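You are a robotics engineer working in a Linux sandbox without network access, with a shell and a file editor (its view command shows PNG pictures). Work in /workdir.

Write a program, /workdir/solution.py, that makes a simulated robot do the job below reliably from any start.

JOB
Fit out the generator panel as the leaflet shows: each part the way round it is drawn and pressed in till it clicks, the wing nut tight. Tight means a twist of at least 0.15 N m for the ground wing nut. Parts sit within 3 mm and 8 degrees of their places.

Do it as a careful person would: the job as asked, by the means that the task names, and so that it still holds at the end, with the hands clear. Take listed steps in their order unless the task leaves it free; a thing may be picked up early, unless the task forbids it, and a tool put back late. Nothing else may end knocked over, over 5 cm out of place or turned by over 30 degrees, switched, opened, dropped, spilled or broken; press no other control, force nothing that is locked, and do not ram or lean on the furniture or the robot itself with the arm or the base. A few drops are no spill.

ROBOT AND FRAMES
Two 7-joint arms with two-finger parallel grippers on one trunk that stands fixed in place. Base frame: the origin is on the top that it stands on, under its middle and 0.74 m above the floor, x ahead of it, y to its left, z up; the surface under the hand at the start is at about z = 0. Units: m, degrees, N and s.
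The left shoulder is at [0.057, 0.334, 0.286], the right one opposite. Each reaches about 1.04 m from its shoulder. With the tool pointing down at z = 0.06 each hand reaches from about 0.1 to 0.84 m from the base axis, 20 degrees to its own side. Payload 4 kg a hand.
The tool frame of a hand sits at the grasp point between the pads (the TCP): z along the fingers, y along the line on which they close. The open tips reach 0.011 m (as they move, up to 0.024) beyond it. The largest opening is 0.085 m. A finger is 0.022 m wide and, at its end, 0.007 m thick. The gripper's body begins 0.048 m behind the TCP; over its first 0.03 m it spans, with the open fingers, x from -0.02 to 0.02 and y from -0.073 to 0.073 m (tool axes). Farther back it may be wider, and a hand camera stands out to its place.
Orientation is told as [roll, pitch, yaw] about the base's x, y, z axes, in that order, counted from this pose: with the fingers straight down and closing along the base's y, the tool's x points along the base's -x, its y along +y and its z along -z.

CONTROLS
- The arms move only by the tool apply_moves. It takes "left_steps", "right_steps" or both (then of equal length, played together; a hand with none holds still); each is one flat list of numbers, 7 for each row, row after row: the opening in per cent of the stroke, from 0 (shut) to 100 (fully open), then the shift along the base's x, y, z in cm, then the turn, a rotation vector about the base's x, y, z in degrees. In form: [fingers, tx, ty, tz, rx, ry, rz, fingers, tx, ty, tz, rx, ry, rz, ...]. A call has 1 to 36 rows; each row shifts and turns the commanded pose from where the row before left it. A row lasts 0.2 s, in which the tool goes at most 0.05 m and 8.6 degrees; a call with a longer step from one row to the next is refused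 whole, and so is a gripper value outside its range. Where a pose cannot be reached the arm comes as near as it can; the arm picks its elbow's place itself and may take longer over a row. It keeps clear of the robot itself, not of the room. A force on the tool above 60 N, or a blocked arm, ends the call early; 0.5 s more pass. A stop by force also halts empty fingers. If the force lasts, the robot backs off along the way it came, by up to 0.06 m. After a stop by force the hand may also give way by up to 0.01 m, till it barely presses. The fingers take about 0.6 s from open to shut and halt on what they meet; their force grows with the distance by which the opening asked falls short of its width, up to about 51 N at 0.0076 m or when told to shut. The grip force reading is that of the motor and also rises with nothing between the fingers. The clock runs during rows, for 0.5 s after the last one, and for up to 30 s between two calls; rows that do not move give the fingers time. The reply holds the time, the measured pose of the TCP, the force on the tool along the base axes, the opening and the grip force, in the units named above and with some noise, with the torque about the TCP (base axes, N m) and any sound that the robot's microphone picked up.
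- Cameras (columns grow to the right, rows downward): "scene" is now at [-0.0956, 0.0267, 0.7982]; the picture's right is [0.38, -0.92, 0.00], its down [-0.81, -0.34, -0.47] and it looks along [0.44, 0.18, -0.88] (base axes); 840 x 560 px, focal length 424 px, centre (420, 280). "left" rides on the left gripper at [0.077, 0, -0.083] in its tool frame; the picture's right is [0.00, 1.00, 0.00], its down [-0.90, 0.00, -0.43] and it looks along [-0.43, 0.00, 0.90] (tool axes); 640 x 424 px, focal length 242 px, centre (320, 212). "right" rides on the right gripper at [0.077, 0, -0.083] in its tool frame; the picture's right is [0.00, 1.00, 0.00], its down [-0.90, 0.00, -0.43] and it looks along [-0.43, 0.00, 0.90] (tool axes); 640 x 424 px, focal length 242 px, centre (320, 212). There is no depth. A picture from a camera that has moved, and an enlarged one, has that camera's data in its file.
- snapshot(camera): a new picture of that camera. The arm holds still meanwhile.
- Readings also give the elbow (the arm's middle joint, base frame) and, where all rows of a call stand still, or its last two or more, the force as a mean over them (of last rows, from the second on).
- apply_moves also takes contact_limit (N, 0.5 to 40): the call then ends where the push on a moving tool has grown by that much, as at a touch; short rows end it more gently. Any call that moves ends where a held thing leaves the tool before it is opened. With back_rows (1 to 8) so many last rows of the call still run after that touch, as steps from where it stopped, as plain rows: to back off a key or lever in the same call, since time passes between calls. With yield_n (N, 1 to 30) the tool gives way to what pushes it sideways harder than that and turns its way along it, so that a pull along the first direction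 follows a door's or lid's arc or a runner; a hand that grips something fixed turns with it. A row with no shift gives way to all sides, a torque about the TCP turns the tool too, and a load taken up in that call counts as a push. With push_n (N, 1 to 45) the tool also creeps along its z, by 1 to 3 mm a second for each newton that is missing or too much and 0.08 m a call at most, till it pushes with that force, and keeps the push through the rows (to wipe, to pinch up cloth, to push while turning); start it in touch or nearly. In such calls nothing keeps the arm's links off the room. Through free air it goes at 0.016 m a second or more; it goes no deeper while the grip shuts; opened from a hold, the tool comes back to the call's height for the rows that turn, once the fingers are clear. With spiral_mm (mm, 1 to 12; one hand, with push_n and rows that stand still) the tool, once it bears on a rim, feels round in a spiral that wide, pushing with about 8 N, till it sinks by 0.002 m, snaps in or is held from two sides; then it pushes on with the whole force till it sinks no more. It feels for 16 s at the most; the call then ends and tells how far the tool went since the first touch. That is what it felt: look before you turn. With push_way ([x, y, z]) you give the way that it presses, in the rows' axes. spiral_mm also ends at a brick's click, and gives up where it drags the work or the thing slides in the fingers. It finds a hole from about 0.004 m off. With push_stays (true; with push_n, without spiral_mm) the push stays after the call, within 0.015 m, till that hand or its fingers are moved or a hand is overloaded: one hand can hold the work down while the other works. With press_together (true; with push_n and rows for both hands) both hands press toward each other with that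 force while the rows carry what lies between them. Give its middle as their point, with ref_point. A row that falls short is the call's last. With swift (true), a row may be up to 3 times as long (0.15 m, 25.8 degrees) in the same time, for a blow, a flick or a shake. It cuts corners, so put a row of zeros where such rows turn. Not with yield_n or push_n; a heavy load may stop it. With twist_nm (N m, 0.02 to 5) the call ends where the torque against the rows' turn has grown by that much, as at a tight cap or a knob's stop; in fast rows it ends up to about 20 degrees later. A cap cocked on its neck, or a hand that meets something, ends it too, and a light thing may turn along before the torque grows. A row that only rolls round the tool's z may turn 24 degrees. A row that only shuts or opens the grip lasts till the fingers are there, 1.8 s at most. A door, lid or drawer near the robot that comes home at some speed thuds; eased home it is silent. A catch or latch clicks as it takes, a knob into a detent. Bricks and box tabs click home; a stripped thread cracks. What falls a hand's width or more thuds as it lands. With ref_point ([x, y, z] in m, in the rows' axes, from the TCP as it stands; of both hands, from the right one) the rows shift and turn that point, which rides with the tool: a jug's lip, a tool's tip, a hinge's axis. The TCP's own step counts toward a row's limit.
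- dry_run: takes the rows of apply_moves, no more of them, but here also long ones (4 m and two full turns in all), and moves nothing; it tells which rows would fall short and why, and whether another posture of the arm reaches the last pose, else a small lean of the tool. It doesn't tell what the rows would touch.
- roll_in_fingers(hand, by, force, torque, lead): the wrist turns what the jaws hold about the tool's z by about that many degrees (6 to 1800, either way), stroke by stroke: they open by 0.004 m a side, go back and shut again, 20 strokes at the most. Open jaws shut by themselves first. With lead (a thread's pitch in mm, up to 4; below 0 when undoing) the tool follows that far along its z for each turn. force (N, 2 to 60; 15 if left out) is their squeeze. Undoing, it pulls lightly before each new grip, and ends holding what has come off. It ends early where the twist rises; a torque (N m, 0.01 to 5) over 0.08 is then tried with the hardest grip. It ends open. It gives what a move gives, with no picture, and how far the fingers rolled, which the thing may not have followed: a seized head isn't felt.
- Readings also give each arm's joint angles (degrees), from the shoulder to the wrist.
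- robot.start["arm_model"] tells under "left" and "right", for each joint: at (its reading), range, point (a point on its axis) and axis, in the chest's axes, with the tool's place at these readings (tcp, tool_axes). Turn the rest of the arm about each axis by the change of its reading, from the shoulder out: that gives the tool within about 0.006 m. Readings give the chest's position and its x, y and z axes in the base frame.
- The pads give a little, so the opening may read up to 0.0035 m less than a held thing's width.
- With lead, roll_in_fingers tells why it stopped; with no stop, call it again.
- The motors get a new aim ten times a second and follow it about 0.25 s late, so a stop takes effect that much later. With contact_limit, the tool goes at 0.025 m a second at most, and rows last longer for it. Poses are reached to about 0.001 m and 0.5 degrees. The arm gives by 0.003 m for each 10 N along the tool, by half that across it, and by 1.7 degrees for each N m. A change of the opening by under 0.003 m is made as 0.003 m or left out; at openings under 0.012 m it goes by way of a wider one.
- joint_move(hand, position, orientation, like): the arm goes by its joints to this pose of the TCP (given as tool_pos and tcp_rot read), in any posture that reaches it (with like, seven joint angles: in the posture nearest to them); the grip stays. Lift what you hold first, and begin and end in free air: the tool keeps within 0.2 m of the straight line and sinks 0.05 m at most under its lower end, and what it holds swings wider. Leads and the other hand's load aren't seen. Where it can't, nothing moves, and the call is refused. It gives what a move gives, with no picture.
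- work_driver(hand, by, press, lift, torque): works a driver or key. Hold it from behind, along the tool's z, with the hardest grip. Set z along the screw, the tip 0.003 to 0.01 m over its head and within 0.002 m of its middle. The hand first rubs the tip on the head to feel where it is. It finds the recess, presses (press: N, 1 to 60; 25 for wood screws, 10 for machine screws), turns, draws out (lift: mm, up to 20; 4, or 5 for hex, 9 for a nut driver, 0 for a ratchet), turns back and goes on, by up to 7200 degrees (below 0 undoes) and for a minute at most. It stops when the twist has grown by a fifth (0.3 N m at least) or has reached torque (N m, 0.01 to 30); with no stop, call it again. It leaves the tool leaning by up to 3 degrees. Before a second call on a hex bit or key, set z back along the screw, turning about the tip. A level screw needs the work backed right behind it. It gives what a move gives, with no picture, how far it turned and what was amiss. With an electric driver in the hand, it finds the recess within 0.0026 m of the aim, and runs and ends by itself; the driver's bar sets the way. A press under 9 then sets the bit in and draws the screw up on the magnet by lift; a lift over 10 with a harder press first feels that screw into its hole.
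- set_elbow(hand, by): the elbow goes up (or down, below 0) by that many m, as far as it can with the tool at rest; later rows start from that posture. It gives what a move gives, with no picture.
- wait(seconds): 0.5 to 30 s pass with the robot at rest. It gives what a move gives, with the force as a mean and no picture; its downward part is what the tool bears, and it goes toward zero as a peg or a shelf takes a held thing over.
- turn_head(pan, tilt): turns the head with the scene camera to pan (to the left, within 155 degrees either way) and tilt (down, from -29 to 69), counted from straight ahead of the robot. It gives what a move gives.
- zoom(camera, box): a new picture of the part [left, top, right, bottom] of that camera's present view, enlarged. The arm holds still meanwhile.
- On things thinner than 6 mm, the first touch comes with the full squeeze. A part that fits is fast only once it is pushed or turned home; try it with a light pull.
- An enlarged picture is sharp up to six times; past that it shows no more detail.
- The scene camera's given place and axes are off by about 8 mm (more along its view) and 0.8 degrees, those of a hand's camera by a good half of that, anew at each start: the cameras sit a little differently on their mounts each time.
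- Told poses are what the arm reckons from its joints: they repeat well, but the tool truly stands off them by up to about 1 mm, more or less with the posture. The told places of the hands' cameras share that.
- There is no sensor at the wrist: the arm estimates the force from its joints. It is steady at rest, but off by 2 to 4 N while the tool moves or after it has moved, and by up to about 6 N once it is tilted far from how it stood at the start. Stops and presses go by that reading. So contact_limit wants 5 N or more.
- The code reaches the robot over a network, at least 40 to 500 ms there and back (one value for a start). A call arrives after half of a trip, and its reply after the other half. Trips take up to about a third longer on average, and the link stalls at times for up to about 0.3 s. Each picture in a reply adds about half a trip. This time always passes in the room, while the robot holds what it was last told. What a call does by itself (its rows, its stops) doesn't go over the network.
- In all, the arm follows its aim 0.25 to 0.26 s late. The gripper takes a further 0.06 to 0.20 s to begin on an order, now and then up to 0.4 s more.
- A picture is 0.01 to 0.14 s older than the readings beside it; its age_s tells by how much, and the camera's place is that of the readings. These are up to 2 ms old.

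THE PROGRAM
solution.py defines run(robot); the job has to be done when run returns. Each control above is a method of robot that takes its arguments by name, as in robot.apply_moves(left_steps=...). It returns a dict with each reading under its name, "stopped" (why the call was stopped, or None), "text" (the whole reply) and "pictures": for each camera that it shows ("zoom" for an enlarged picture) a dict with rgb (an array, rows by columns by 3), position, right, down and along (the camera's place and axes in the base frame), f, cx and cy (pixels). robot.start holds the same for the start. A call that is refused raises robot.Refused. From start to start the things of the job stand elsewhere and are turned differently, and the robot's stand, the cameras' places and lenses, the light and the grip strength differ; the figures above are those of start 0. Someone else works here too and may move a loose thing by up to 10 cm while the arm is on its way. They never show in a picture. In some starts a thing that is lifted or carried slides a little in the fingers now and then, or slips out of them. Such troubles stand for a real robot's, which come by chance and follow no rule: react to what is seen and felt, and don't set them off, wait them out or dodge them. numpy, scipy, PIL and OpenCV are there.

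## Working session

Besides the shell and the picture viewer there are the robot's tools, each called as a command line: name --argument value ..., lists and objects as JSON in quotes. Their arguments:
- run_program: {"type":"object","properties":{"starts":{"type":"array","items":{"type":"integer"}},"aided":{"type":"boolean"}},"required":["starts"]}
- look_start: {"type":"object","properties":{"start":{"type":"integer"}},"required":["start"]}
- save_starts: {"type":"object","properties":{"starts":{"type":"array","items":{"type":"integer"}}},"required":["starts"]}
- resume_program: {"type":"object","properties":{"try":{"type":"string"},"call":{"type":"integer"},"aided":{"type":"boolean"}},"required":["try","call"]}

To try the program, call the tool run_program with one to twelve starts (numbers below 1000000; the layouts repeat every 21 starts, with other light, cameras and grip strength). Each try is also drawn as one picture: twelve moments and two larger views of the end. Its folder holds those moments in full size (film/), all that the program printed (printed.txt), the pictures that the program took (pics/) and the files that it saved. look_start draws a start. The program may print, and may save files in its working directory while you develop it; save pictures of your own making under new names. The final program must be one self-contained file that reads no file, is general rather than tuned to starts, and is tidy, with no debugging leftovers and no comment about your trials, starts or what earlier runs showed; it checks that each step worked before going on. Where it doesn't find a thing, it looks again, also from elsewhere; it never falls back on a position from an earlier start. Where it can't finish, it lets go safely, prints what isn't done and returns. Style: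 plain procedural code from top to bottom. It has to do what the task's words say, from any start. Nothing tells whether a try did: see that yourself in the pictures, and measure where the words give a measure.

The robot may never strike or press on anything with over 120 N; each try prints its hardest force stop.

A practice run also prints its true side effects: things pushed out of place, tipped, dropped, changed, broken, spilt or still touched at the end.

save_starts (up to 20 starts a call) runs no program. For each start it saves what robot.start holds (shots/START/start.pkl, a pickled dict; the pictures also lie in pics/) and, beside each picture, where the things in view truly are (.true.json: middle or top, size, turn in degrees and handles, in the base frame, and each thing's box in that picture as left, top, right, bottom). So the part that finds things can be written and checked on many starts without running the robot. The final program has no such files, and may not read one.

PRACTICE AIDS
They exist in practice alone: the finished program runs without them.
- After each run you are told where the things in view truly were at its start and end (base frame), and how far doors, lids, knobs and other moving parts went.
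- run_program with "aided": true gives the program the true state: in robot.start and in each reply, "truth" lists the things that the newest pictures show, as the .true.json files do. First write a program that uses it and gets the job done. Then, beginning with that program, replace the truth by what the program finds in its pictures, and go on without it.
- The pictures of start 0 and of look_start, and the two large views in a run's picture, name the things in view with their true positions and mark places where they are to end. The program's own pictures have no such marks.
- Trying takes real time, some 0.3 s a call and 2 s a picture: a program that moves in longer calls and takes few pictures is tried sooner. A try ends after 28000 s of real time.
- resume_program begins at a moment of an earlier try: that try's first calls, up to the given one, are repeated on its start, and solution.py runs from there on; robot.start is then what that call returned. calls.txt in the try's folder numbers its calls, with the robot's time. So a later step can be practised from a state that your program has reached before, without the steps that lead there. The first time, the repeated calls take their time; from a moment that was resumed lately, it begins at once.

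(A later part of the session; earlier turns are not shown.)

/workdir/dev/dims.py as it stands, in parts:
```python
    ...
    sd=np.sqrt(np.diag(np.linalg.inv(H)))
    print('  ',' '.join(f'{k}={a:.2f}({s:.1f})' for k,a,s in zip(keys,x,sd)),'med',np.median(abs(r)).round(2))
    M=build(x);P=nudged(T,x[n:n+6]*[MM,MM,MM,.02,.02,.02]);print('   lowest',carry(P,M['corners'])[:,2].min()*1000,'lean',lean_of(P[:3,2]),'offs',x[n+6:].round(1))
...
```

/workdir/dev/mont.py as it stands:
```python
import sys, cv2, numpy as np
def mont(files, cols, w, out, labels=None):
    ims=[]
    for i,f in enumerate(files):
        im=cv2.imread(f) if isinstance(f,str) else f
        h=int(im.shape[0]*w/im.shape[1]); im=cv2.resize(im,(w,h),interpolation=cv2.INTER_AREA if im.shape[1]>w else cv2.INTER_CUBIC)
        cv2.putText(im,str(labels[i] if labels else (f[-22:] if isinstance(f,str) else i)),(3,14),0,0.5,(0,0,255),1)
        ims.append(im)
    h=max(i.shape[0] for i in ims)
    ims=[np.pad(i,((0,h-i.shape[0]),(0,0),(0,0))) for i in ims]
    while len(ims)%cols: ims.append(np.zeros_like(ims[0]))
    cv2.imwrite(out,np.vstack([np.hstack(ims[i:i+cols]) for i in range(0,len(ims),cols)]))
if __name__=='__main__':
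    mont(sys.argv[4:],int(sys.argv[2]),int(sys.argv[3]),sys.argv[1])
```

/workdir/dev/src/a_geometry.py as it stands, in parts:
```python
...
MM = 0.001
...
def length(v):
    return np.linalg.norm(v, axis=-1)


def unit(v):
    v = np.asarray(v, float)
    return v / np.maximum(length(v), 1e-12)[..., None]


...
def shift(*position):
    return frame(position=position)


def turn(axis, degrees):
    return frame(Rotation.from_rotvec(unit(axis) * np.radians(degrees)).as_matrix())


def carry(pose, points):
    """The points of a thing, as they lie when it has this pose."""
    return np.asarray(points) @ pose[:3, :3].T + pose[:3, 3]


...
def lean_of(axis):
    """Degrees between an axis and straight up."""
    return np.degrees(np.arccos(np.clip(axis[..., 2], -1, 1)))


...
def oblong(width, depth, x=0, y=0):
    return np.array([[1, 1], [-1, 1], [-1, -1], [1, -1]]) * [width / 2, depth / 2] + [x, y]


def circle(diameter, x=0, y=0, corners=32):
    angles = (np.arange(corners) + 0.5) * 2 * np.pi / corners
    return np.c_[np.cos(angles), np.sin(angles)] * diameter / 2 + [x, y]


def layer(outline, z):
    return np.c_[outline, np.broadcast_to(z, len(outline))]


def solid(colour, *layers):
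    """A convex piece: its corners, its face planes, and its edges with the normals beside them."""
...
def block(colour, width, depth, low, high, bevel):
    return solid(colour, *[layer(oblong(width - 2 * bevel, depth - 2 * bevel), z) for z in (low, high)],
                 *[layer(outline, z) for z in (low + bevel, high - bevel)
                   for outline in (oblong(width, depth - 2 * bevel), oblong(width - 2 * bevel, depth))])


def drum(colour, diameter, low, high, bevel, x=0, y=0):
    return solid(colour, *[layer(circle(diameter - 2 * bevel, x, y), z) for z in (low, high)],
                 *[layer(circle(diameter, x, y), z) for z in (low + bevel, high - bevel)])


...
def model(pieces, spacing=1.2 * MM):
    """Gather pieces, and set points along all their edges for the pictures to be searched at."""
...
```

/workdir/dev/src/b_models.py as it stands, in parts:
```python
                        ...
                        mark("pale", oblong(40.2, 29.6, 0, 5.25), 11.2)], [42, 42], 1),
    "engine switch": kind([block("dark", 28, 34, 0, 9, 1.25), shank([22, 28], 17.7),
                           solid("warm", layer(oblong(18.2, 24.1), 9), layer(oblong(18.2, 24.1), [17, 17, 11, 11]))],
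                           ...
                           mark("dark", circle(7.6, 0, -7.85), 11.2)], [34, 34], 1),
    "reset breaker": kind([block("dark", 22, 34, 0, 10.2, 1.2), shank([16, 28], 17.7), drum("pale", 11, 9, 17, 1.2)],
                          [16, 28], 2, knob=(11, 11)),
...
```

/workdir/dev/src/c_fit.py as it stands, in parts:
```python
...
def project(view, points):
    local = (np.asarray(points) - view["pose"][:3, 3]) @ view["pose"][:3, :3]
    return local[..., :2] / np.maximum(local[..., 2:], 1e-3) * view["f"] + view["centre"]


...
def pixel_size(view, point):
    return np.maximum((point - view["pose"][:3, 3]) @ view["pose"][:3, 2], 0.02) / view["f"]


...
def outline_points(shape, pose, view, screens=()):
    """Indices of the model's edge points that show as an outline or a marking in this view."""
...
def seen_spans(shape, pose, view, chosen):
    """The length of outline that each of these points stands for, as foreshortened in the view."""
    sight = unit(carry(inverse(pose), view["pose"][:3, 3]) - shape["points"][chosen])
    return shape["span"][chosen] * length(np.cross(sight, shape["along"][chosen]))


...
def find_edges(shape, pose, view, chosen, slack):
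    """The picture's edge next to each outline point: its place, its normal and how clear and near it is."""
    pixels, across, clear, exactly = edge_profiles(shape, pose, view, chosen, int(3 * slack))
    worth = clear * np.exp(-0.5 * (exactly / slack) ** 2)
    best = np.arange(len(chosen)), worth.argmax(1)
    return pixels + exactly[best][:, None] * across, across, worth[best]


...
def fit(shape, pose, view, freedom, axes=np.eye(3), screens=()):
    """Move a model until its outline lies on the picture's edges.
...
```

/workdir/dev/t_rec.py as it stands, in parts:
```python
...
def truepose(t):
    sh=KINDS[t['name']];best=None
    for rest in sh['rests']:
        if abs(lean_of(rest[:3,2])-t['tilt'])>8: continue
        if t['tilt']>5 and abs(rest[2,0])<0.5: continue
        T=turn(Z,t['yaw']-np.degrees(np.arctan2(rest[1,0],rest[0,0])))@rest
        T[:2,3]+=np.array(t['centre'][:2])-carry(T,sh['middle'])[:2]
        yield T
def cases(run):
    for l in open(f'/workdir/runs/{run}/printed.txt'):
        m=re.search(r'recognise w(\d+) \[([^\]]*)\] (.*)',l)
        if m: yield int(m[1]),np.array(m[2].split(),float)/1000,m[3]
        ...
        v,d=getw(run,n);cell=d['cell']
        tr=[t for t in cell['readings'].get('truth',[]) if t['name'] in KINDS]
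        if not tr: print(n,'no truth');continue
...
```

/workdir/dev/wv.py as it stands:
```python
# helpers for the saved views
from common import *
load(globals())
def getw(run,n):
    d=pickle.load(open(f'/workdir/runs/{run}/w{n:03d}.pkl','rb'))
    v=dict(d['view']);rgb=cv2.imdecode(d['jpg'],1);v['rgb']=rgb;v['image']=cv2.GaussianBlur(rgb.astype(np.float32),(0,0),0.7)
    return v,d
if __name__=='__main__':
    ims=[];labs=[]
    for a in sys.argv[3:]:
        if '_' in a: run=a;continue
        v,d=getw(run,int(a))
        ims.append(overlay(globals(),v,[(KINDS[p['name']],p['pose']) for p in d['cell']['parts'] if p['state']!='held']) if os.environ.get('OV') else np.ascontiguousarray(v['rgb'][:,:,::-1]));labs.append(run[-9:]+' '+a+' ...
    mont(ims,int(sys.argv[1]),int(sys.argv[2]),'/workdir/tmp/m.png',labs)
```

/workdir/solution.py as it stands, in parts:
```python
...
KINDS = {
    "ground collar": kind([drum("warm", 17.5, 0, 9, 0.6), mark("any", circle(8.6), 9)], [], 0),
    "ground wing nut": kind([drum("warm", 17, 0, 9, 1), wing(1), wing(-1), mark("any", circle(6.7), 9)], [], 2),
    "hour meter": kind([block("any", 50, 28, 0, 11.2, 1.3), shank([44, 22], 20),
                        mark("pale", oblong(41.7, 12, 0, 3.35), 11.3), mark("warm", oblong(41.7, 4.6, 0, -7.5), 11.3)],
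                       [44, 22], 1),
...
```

View /workdir/tmp/m.png

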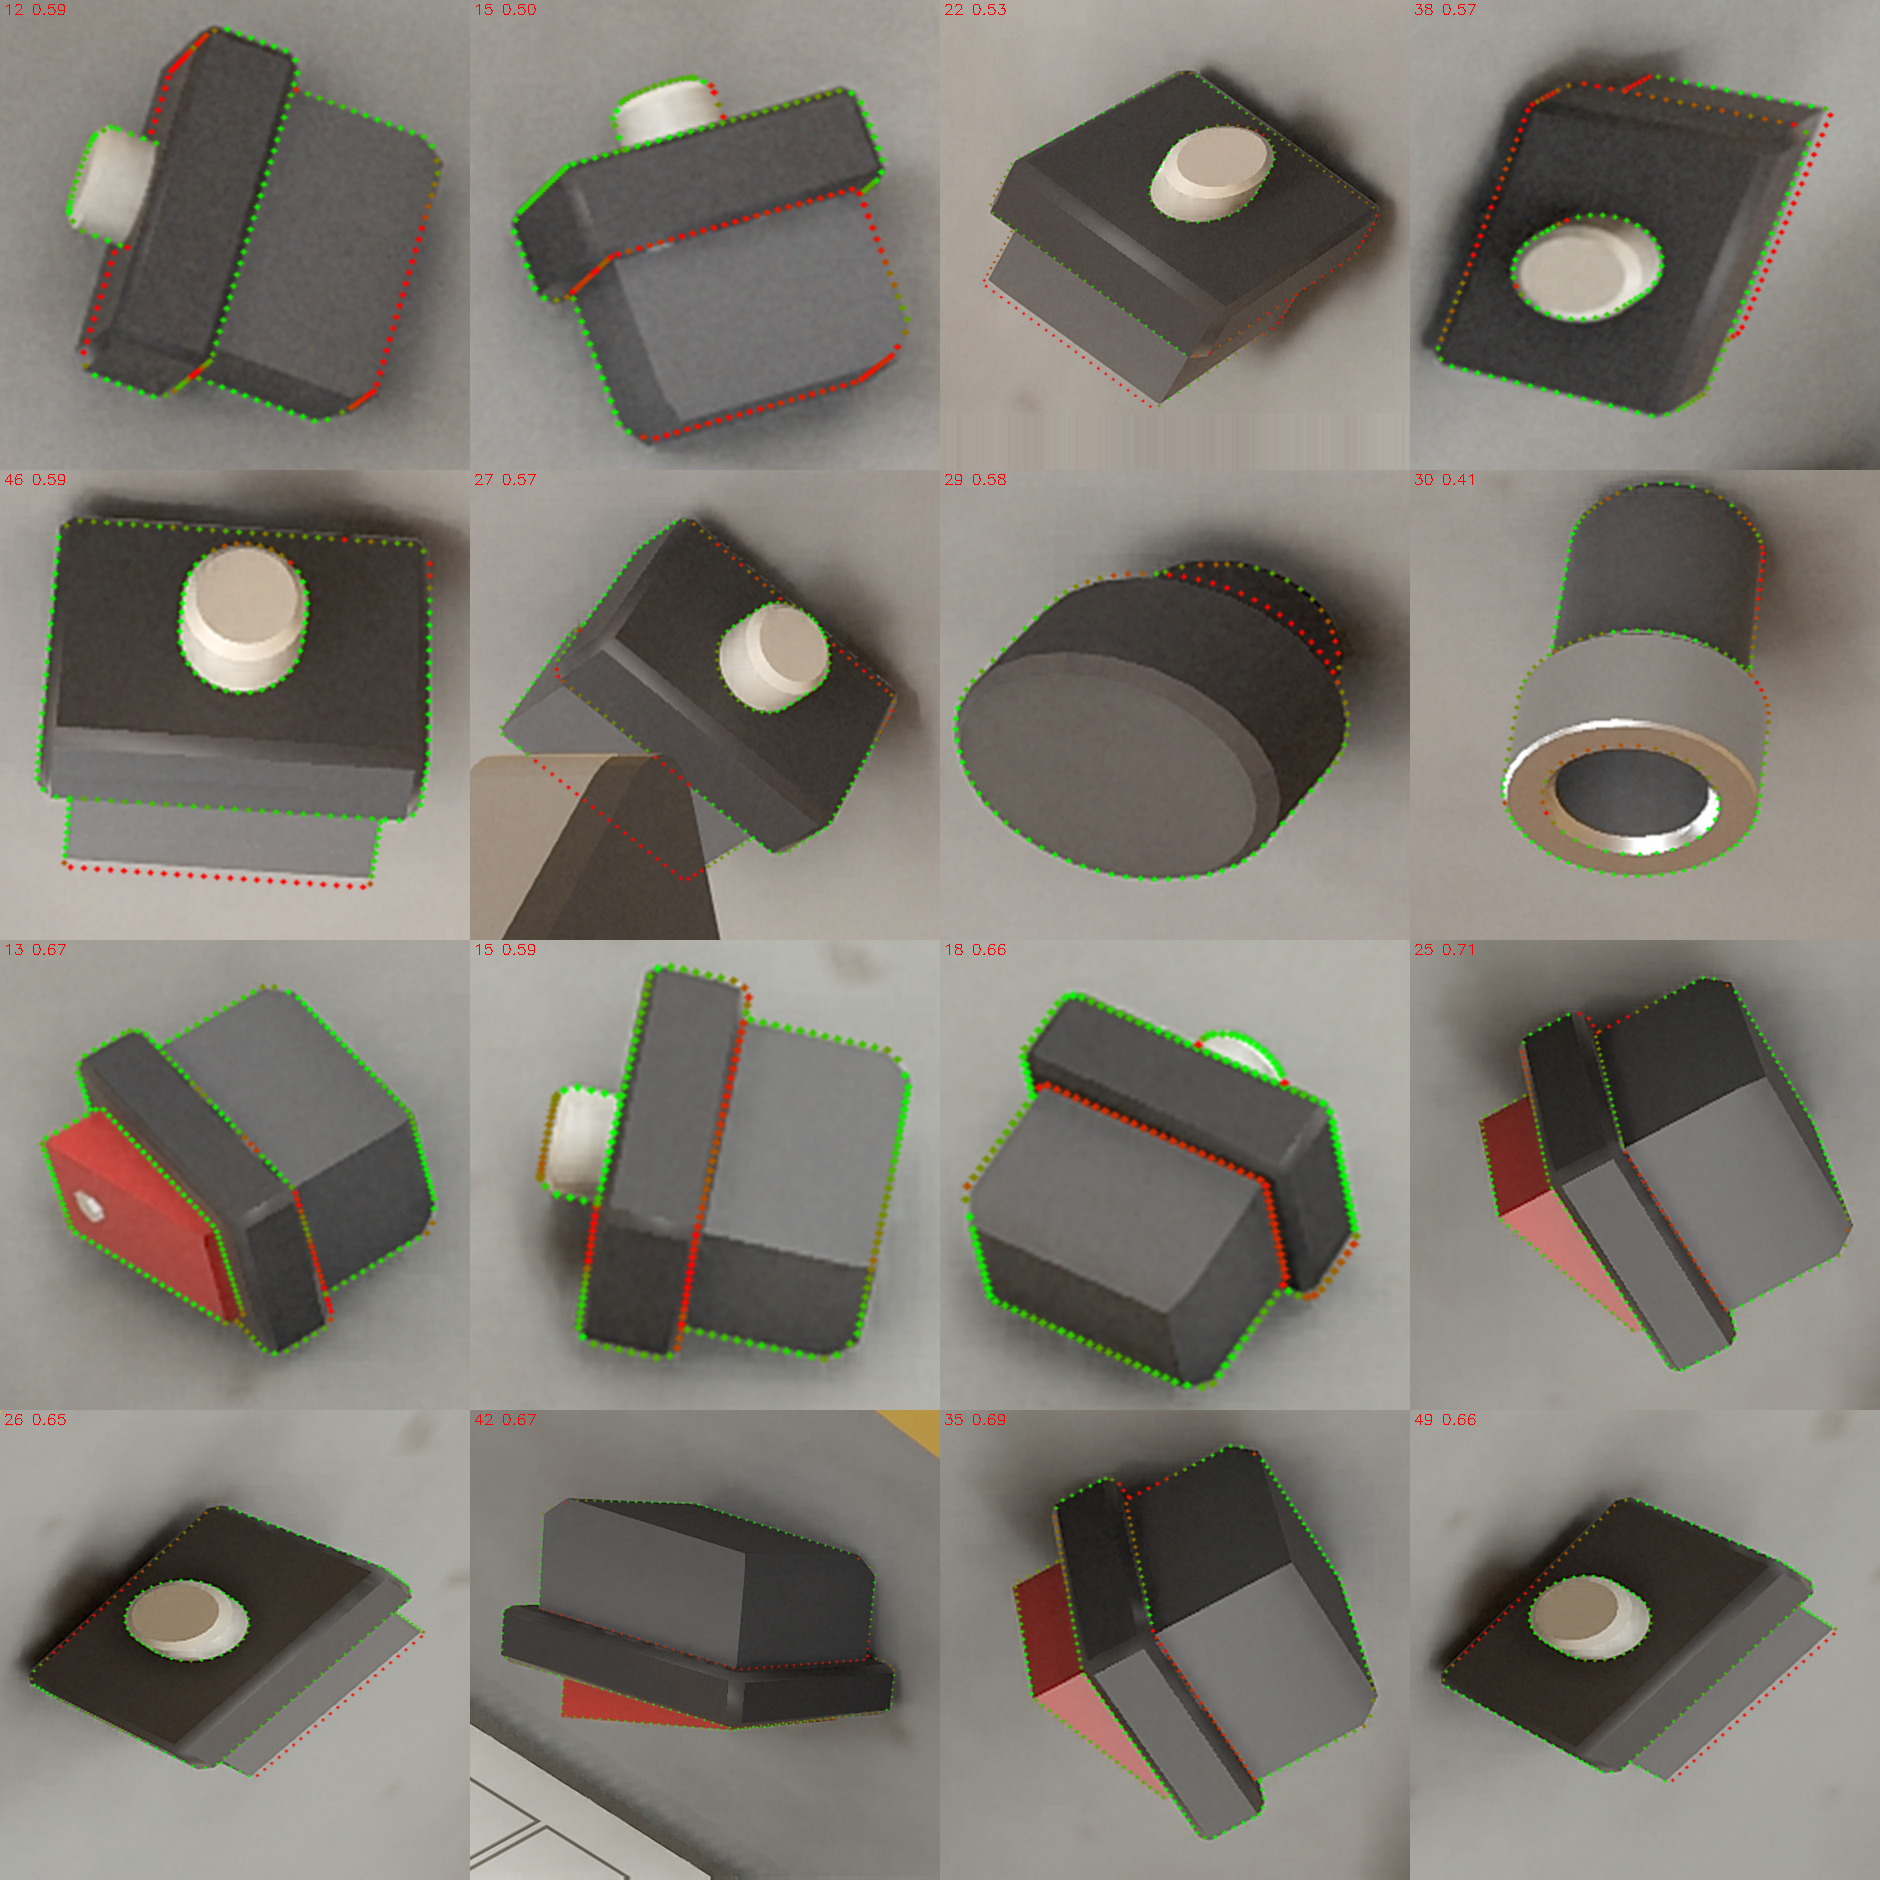

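```bash
cd /workdir/dev; cat > dims2.py <<'E'
from t_rec import *
from scipy.spatial import cKDTree
def sbody(w,d,L,ch,cx,cy,tw=0): return solid('dark',layer(oblong(w,d),0),layer(oblong(w-tw,d),-L+ch),layer(oblong(w-tw-2*cx,d-2*cy),-L))
K={}
K['reset breaker']=(dict(w=22,d=34,h=10.2,b=1.2,bw=16,bd=28,L=17.7,ch=2.2,cx=.5,cy=2,D=11,H=17,b2=1.2,lean=79),lambda p:[block('dark',p['w'],p['d'],0,p['h'],p['b']),sbody(p['bw'],p['bd'],p['L'],p['ch'],p['cx'],p['cy']),drum('pale',p['D'],p['h']-1,p['H'],p['b2'])])
K['engine switch']=(dict(w=28,d=34,h=9,b=1.2,bw=22,bd=28,L=17.7,ch=2.2,cx=.5,cy=2,rw=18,rd=24,h0=11,h1=17,lean=79),lambda p:[block('dark',p['w'],p['d'],0,p['h'],p['b']),sbody(p['bw'],p['bd'],p['L'],p['ch'],p['cx'],p['cy']),solid('',layer(oblong(p['rw'],p['rd']),p['h']),layer(oblong(p['rw'],p['rd']),[p['h1'],p['h1'],p['h0'],p['h0']]))])
name=sys.argv[1];p,mk=K[name];V=[];P0=[];sh=KINDS[name]
for run in sys.argv[2:]:
  for n,place,res in cases(run):
    v,d=getw(run,n);cell=d['cell']
    t=min([t for t in cell['readings']['truth'] if t['name'] in KINDS],key=lambda t:length((np.array(t['centre'])-place)[:2]))
    if t['name']!=name: continue
    out=[]
    for T0 in truepose(t):
      for h in (0,180):
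        m=carry(T0,sh['middle']);T=shift(*m)@turn(Z,h)@shift(*-m)@T0
        T2,met=fit(sh,T,v,[6,6,4,0,0,2]);out.append((met,T2))
    met,T=max(out,key=lambda o:o[0])
    if met>0.5: V.append(v);P0.append(T)
keys=list(p);p0=np.array([p[k] for k in keys],float);n=len(keys);x=np.r_[p0,np.zeros(4*len(V))]
def build(x): return model(mk(dict(zip(keys,x[:n]))),.5*MM)
def poses(x):
    o=[]
    for i,T in enumerate(P0):
        e=x[n+4*i:][:4];m=T[:3,3];ax=unit(np.cross(Z,T[:3,2]))
        o.append(shift(*(m+e[:3]*MM))@turn(Z,e[3])@turn(ax,x[n-1]-lean_of(T[:3,2]))@shift(*-m)@T)
    return o
for rr in (.7,.6,.5,.5,.4,.4,.3,.3,.25,.25):
    M=build(x);obs=[]
    for v,P in zip(V,poses(x)):
        ps=pixel_size(v,P[:3,3])/MM;ch=outline_points(M,P,v);q,nn,w=find_edges(M,P,v,ch,max(1,rr/ps));obs.append((ch,q,nn,w*seen_spans(M,P,v,ch)/MM,ps))
    def resid(x,M2):
        r=[]
        for v,P,(ch,q,nn,w,ps) in zip(V,poses(x),obs):
            if M2 is M: pts=M['points'][ch]
            else:
                f=lambda m,i:np.c_[m['points'][i],m['first'][i]*.002+m['second'][i]*.002,m['owner'][i]]
                j=cKDTree(f(M2,slice(None))).query(f(M,ch))[1];d=M2['points'][j]-M['points'][ch]
                d-=M2['along'][j]*(d*M2['along'][j]).sum(1)[:,None];d[length(d)>.2*MM]=0;pts=M['points'][ch]+d
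            r.append(((project(v,carry(P,pts))-q)*nn).sum(1)*ps)
        return np.concatenate(r)
    r=resid(x,M);w=np.concatenate([o[3] for o in obs])
    J=np.array([(resid(x+.05*e,build(x+.05*e) if i<n-1 else M)-r)/.05 for i,e in enumerate(np.eye(len(x)))]).T
    pr=np.r_[np.ones(n)/1.5,np.ones(4*len(V))/4]**2;pr[1]=100;x00=np.r_[p0,np.zeros(len(x)-n)];dx=0*x
    for it in range(5):
        W=w/(1+((r+J@dx)/rr)**2)*3
        H=J.T@(J*W[:,None])+np.diag(pr);dx=np.linalg.solve(H,-J.T@(W*r)-pr*(x-x00))
    x+=dx;x[keys.index('cx')]=max(x[keys.index('cx')],0.02)
sd=np.sqrt(np.diag(np.linalg.inv(H)))
print(len(V),' '.join(f'{k}={a:.2f}({s:.1f})' for k,a,s in zip(keys,x,sd)),'med',np.median(abs(r)).round(2))
M=model(mk(dict(zip(keys,x[:n]))));ims=[];labs=[]
for v,T in zip(V,poses(x)):
    im=np.ascontiguousarray(((v['rgb'][:,:,::-1]/255.)**0.6*255).astype(np.uint8));im=cv2.resize(im,None,fx=2,fy=2,interpolation=cv2.INTER_CUBIC)
    ch=outline_points(M,T,v);w=find_edges(M,T,v,ch,max(1,0.25*MM/pixel_size(v,T[:3,3])))[2];P=project(v,carry(T,M['points'][ch]))*2;s=seen_spans(M,T,v,ch)
    for u,ww in zip(P,w): cv2.circle(im,tuple(int(a*16-8) for a in u),24,(0,int(255*ww),int(255*(1-ww))),-1,cv2.LINE_AA,4)
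    c=P.mean(0);r=np.ptp(P,axis=0).max()*0.6
    ims.append(cv2.getRectSubPix(im,(int(2*r),int(2*r)),tuple(map(float,c))));labs.append('%.2f'%(w@s/s.sum()))
print(labs);mont(ims[:12],4,400,'/workdir/tmp/m.png',labs)
E
python3 dims2.py "engine switch" 012_start0 012_start1; python3 dims2.py "reset breaker" 012_start0 012_start1
```

```text
8 w=27.89(0.3) d=33.97(0.1) h=8.91(0.1) b=1.32(0.1) bw=21.94(0.3) bd=27.83(0.3) L=17.87(0.1) ch=2.99(0.2) cx=1.48(0.3) cy=1.52(0.2) rw=17.92(0.3) rd=23.86(0.2) h0=10.98(0.1) h1=16.90(0.1) lean=78.70(0.2) med 0.03
['0.77', '0.87', '0.77', '0.81', '0.75', '0.76', '0.73', '0.82']
14 w=21.97(0.1) d=33.94(0.1) h=10.92(0.1) b=1.38(0.1) bw=15.42(0.2) bd=27.95(0.1) L=17.81(0.1) ch=2.70(0.3) cx=1.60(0.2) cy=1.77(0.3) D=11.03(0.1) H=17.07(0.1) b2=1.10(0.1) lean=78.97(0.2) med 0.05
['0.76', '0.69', '0.73', '0.68', '0.70', '0.71', '0.85', '0.72', '0.76', '0.81', '0.83', '0.82', '0.83', '0.84']
```

View /workdir/tmp/m.png

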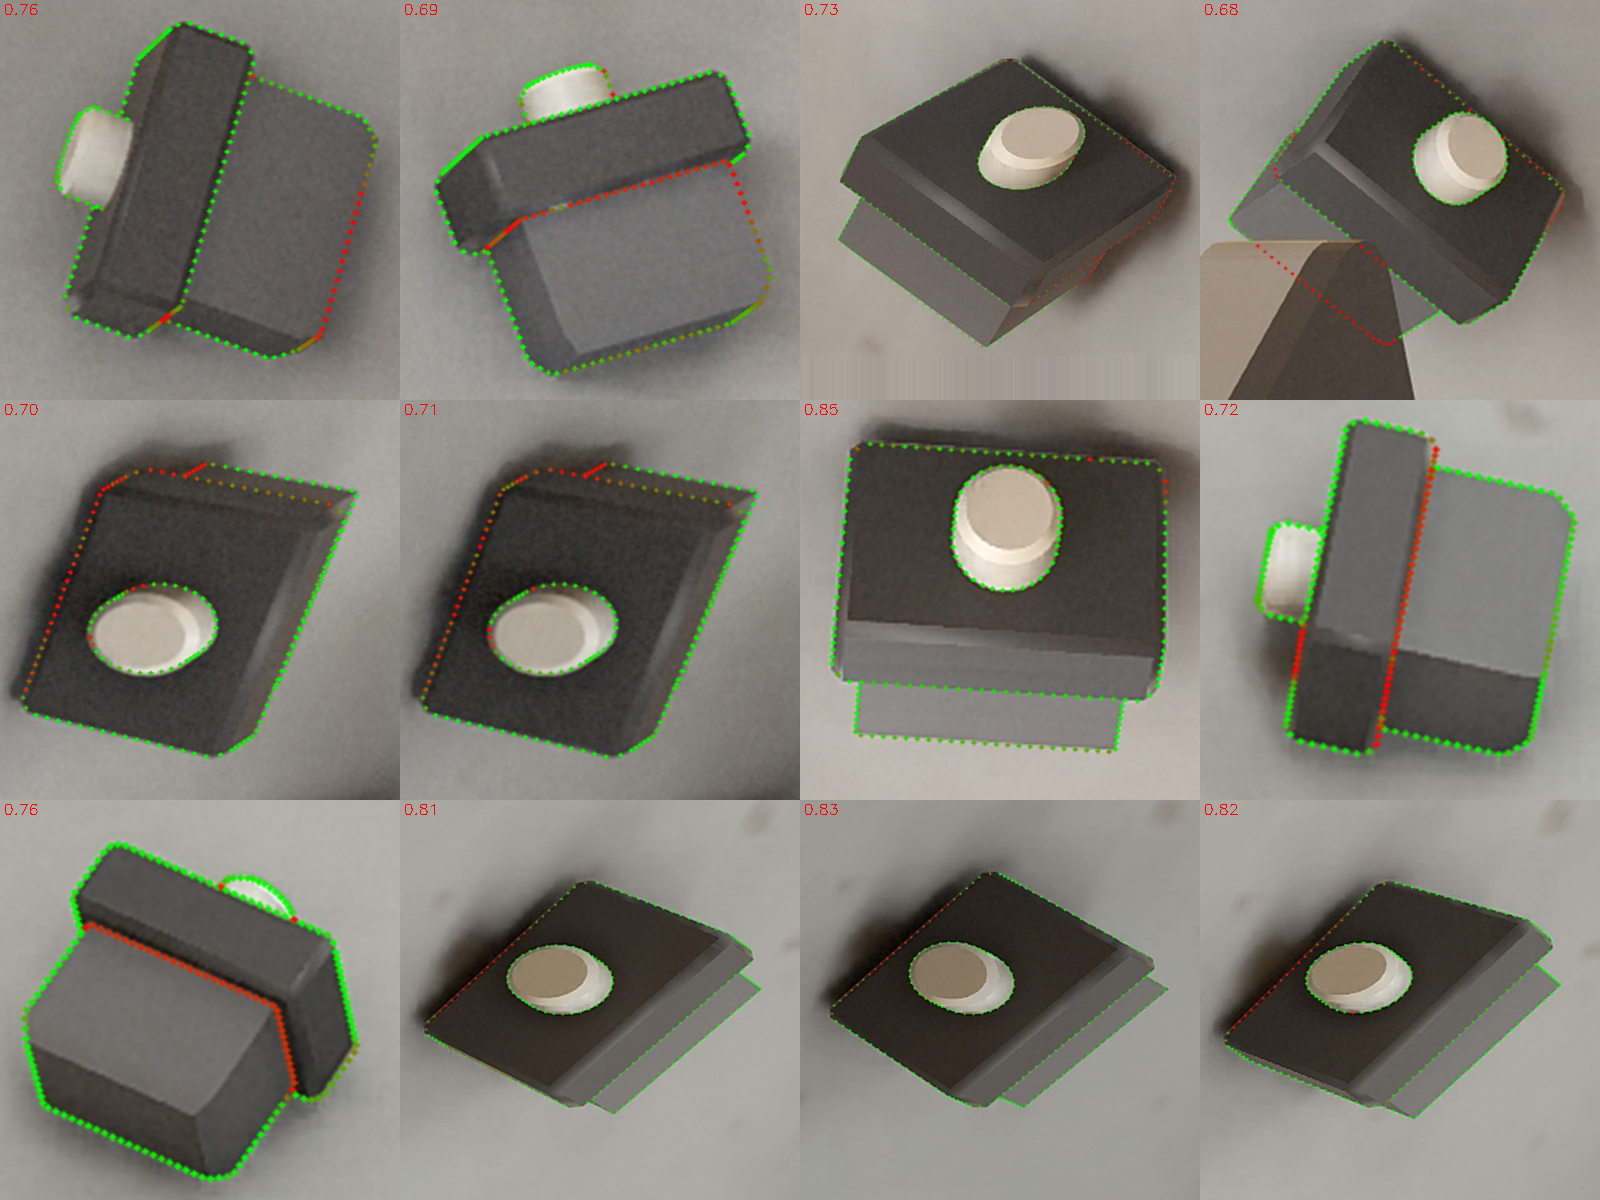

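```bash
cd /workdir; python3 - <<'E'
p='dev/dims.py';s=open(p).read()
a=s.index('def sbody');b=s.index('def arc')
s=s[:a]+'''def sbody(w,d,L,ch,ax): return solid('dark',layer(oblong(w,d),1),layer(oblong(w,d),-L+3),layer(oblong(w-3,d-3),-L))
def rbody(D,L,ch): return solid('dark',layer(circle(D),1),layer(circle(D),-L+3),layer(circle(D-3),-L))
'''+s[b:]
open(p,'w').write(s)
E
PYTHONPATH=dev python3 dev/dims.py round_outlet accessory_port dust_cap green_pilot_light square_outlet volt_meter hour_meter 2>&1 | cut -c1-330; python3 dev/mont.py tmp/m.png 1 1900 tmp/d_round_outlet.png tmp/d_dust_cap.png tmp/d_volt_meter.png
```

```text
Traceback (most recent call last):
  File "/workdir/dev/dims.py", line 1, in <module>
    from common import *
  File "/workdir/dev/common.py", line 2, in <module>
    import numpy as np, cv2
ModuleNotFoundError: No module named 'cv2'
```

View /workdir/tmp/m.png

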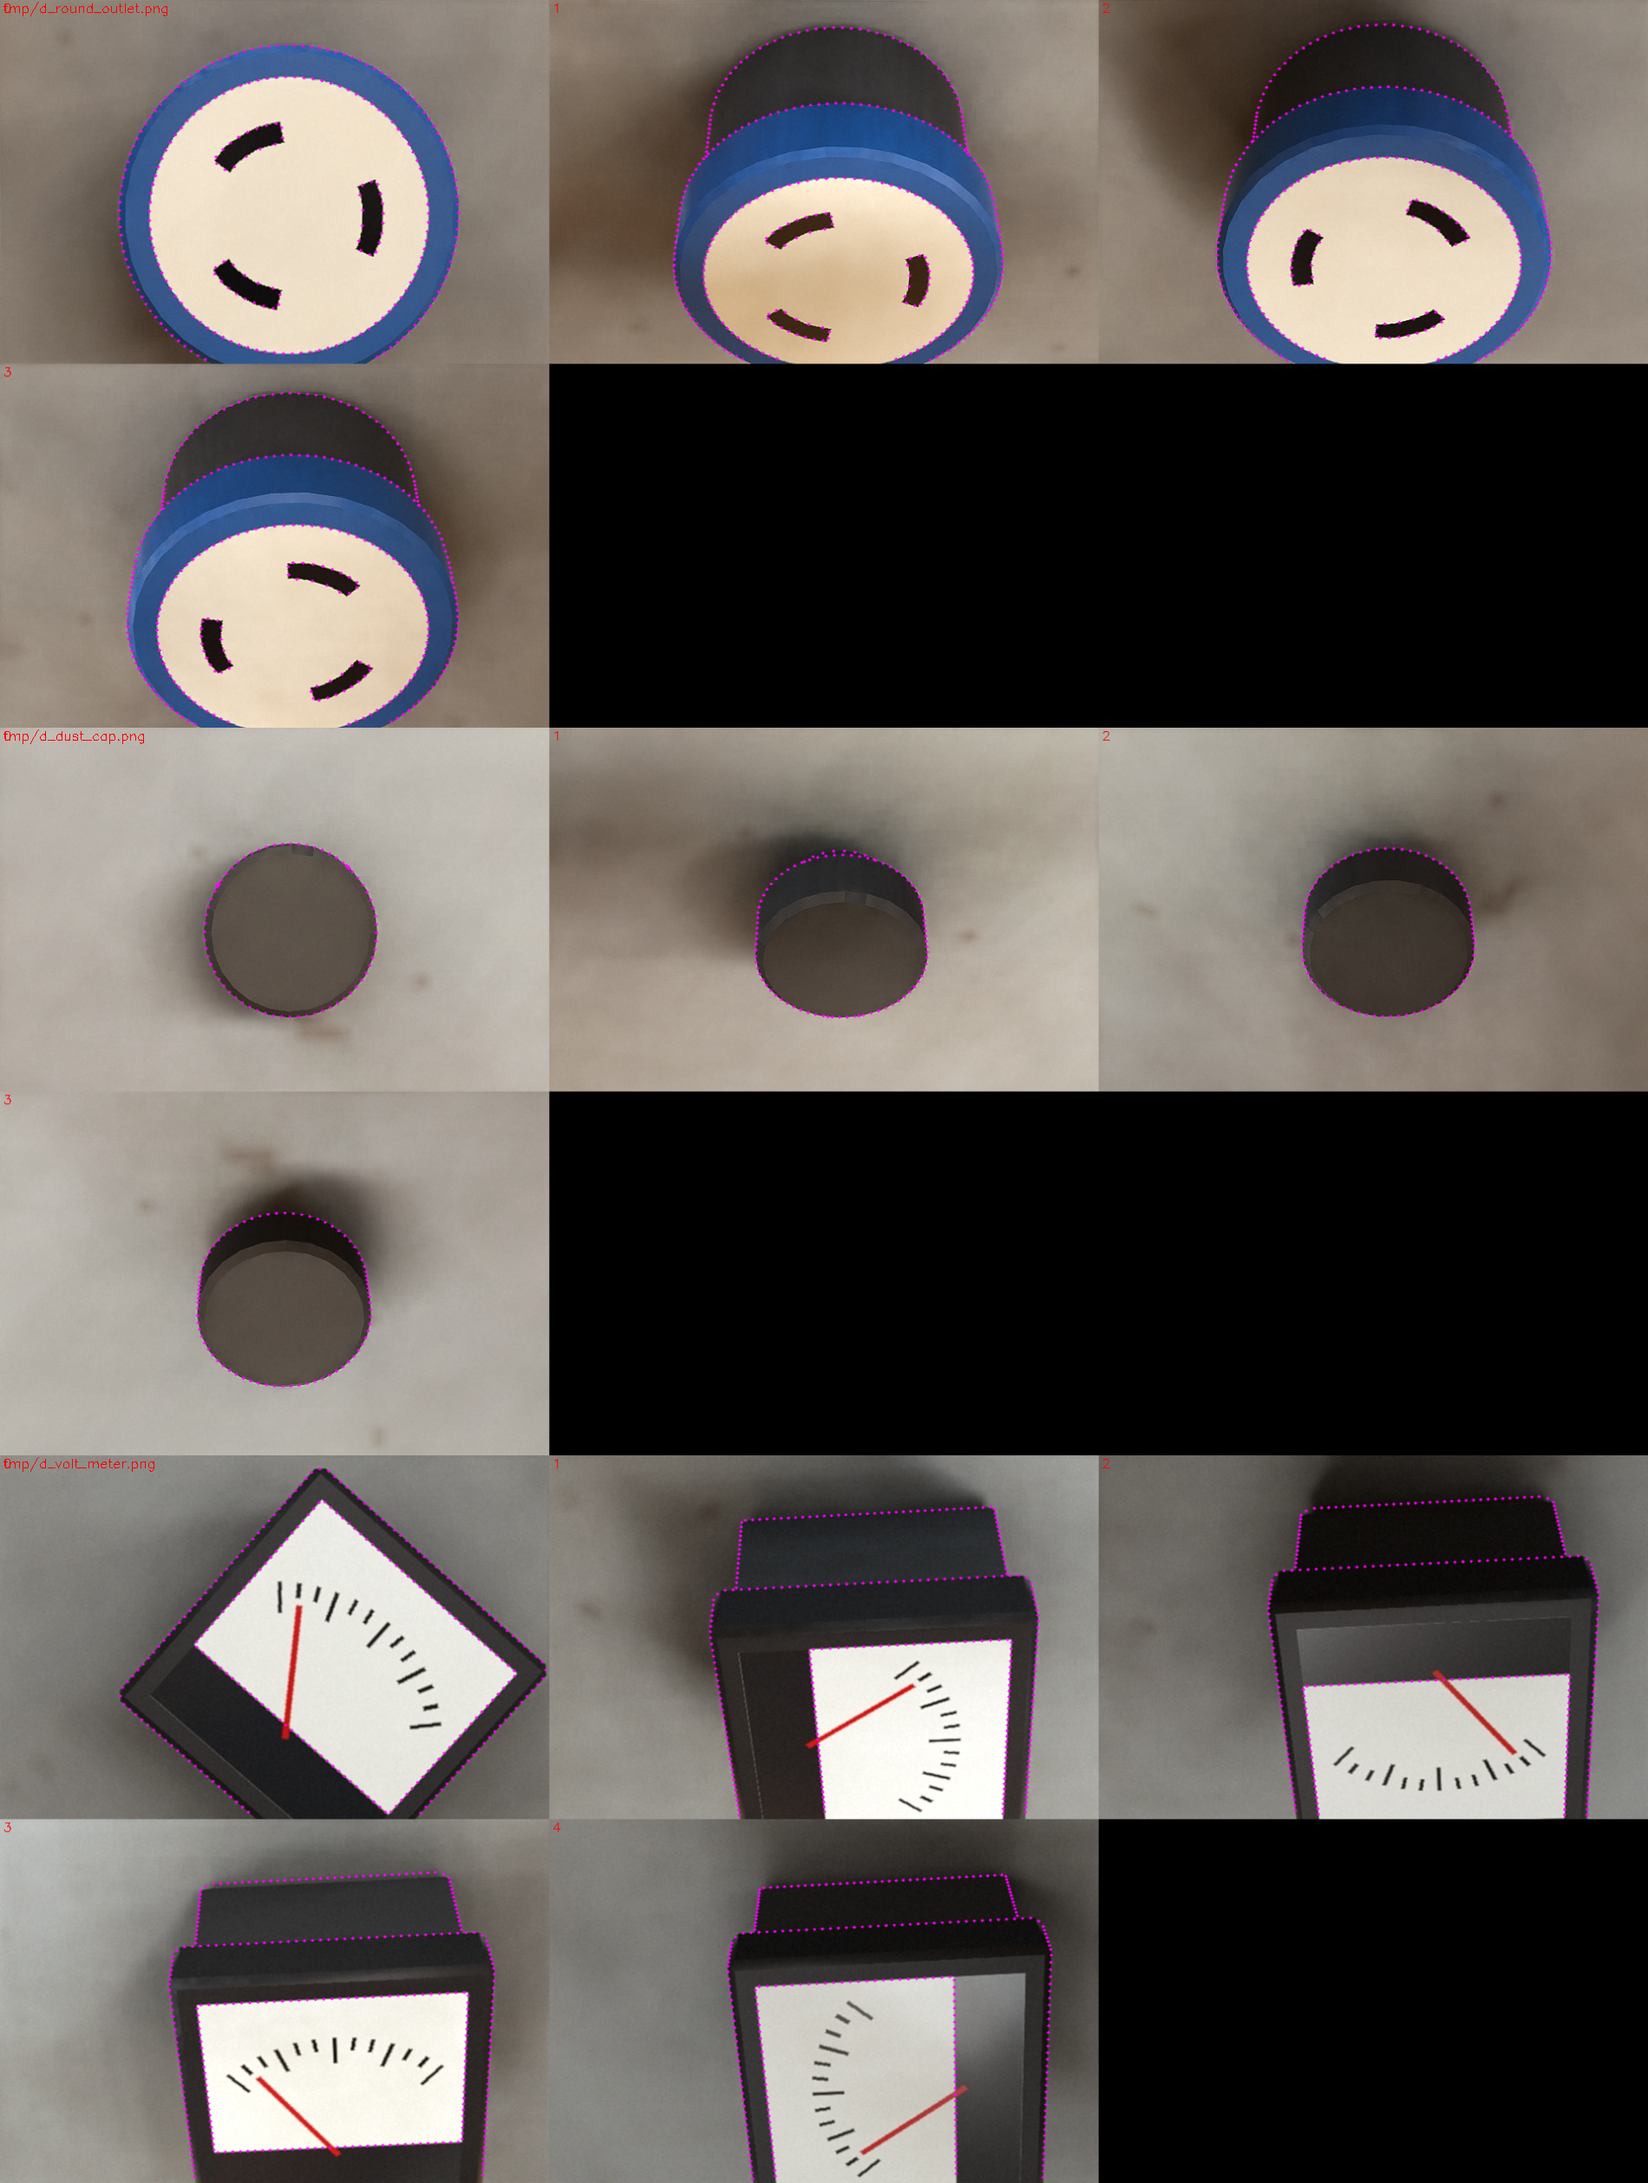

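```bash
cd /workdir; python3 dev/dims.py round_outlet accessory_port dust_cap green_pilot_light square_outlet volt_meter hour_meter 2>&1 | cut -c1-300 | grep -v '^ *[-0-9]'
```

```text
round_outlet {'name': 'round outlet', 'centre': [0.484, -0.103, 0.019], 'size': [0.05, 0.05, 0.037], 'yaw': -1.0, 'tilt': 0, 'foot_top_z': [0.0, 0.037], 'box': [569, 239, 597, 267]} 0
   D=49.92(0.1) h=12.42(0.1) b=1.20(0.1) bD=43.91(0.1) L=25.93(0.2) ch=2.00(1.5) wD=40.81(0.1) r0=10.85(0.0) r1=13.79(0.0) da=24.26(0.2) a=89.95(0.5) med 0.16
   lowest -1.5867871925019719 lean 0.03241681033453469 offs [-0.6  0.2  0.3  0.2  0.1 -0.1 -0.4 -0.2 -0.3  0.9 -0.   0.1]
accessory_port {'name': 'accessory port', 'centre': [0.367, -0.235, 0.017], 'size': [0.031, 0.031, 0.033], 'yaw': 137.0, 'tilt': 0, 'foot_top_z': [0.0, 0.033], 'box': [626, 314, 648, 333]} 0
   D=30.74(0.1) h=11.15(0.1) b=0.32(0.1) bD=24.99(0.1) L=23.09(0.2) ch=2.00(1.5) i=21.36(0.1) j=19.00(1.5) jz=1.20(1.5) med 0.34
   lowest -1.9104184325176612 lean 0.05937779898600727 offs [-0.6  0.5 -0.2 -0.3  0.1  0.1  0.7  0.2  0.1  0.2 -0.8 -0. ]
dust_cap {'name': 'dust cap', 'centre': [0.165, -0.091, 0.009], 'size': [0.027, 0.027, 0.018], 'yaw': 171.0, 'tilt': 0, 'foot_top_z': [0.0, 0.018], 'box': [527, 384, 544, 400]} 0
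   D=26.98(0.1) h=11.02(1.2) b=1.10(0.6) bD=18.48(1.2) L=7.39(0.9) ch=1.00(1.5) med 0.18
   lowest -1.2639109938924484 lean 0.11309138898009996 offs [-0.7  0.5  0.  -0.1  0.4 -0.2  0.8  0.1  0.1  0.  -1.  -0. ]
green_pilot_light {'name': 'green pilot light', 'centre': [0.368, 0.572, 0.013], 'size': [0.022, 0.022, 0.025], 'yaw': -13.0, 'tilt': 0, 'foot_top_z': [0.0, 0.025], 'box': [273, 192, 284, 205]} 0
   D=21.84(0.1) h=13.38(1.2) b=1.06(0.6) bD=15.95(0.2) L=13.08(0.6) ch=2.00(1.5) med 0.19
   lowest -1.3739518101251718 lean 0.08931824772537318 offs [-0.4  0.5  0.1  0.1 -0.2 -0.2 -0.3 -0.2  0.1  0.1 -0.1  0.   0.4 -0.1 -0.1]
square_outlet {'name': 'square outlet', 'centre': [0.22, 0.541, 0.017], 'size': [0.04, 0.04, 0.033], 'yaw': -132.0, 'tilt': 0, 'foot_top_z': [0.0, 0.033], 'box': [240, 239, 264, 259]} 0
   w=40.10(0.1) d=40.10(0.1) h=11.33(0.1) b=1.27(0.1) bw=34.03(0.1) bd=33.87(0.2) L=21.79(0.2) ch=2.00(1.5) sx=6.42(0.0) sy=4.29(0.1) sw=2.74(0.1) l0=10.39(0.2) l1=8.54(0.2) D=7.58(0.1) y=-7.84(0.1) med 0.09
   lowest -0.13889879173372213 lean 0.04877023290984111 offs [-0.5 -0.2  0.1 -0.2 -0.  -0.1  0.4  0.3  0.1  0.4 -0.1 -0.1]
volt_meter {'name': 'volt meter', 'centre': [0.216, 0.73, 0.018], 'size': [0.048, 0.048, 0.035], 'yaw': 48.0, 'tilt': 0, 'foot_top_z': [0.0, 0.035]} 0
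   w=47.97(0.1) d=47.99(0.1) h=11.22(0.1) b=1.25(0.1) bw=42.00(0.1) bd=42.01(0.1) L=23.83(0.1) ch=2.00(1.5) dw=40.17(0.1) dd=29.62(0.1) dy=5.25(0.0) med 0.08
   lowest -0.33009601812046196 lean 0.06922414726258946 offs [-0.5  0.2  0.2  0.4  0.2 -0.  -0.3 -0.6 -0.3  0.2  0.4  0.   0.2 -0.2  0. ]
hour_meter {'name': 'hour meter', 'centre': [0.323, 0.628, 0.016], 'size': [0.05, 0.028, 0.031], 'yaw': -46.0, 'tilt': 0, 'foot_top_z': [0.0, 0.031], 'box': [232, 194, 259, 215]} 0
   w=50.06(0.1) d=28.10(0.1) h=11.41(0.1) b=1.39(0.1) bw=43.97(0.1) bd=22.04(0.1) L=19.69(0.1) ch=2.00(1.5) dw=41.66(0.1) dd=12.03(0.0) dy=3.35(0.0) od=4.62(0.0) oy=-7.51(0.0) med 0.09
   lowest -0.3375355115225534 lean 0.040474256051657775 offs [-0.3  0.4  0.1 -0.1 -0.1 -0.2 -0.3 -0.3  0.1  0.4  0.1 -0.   0.2 -0.2  0. ]
```

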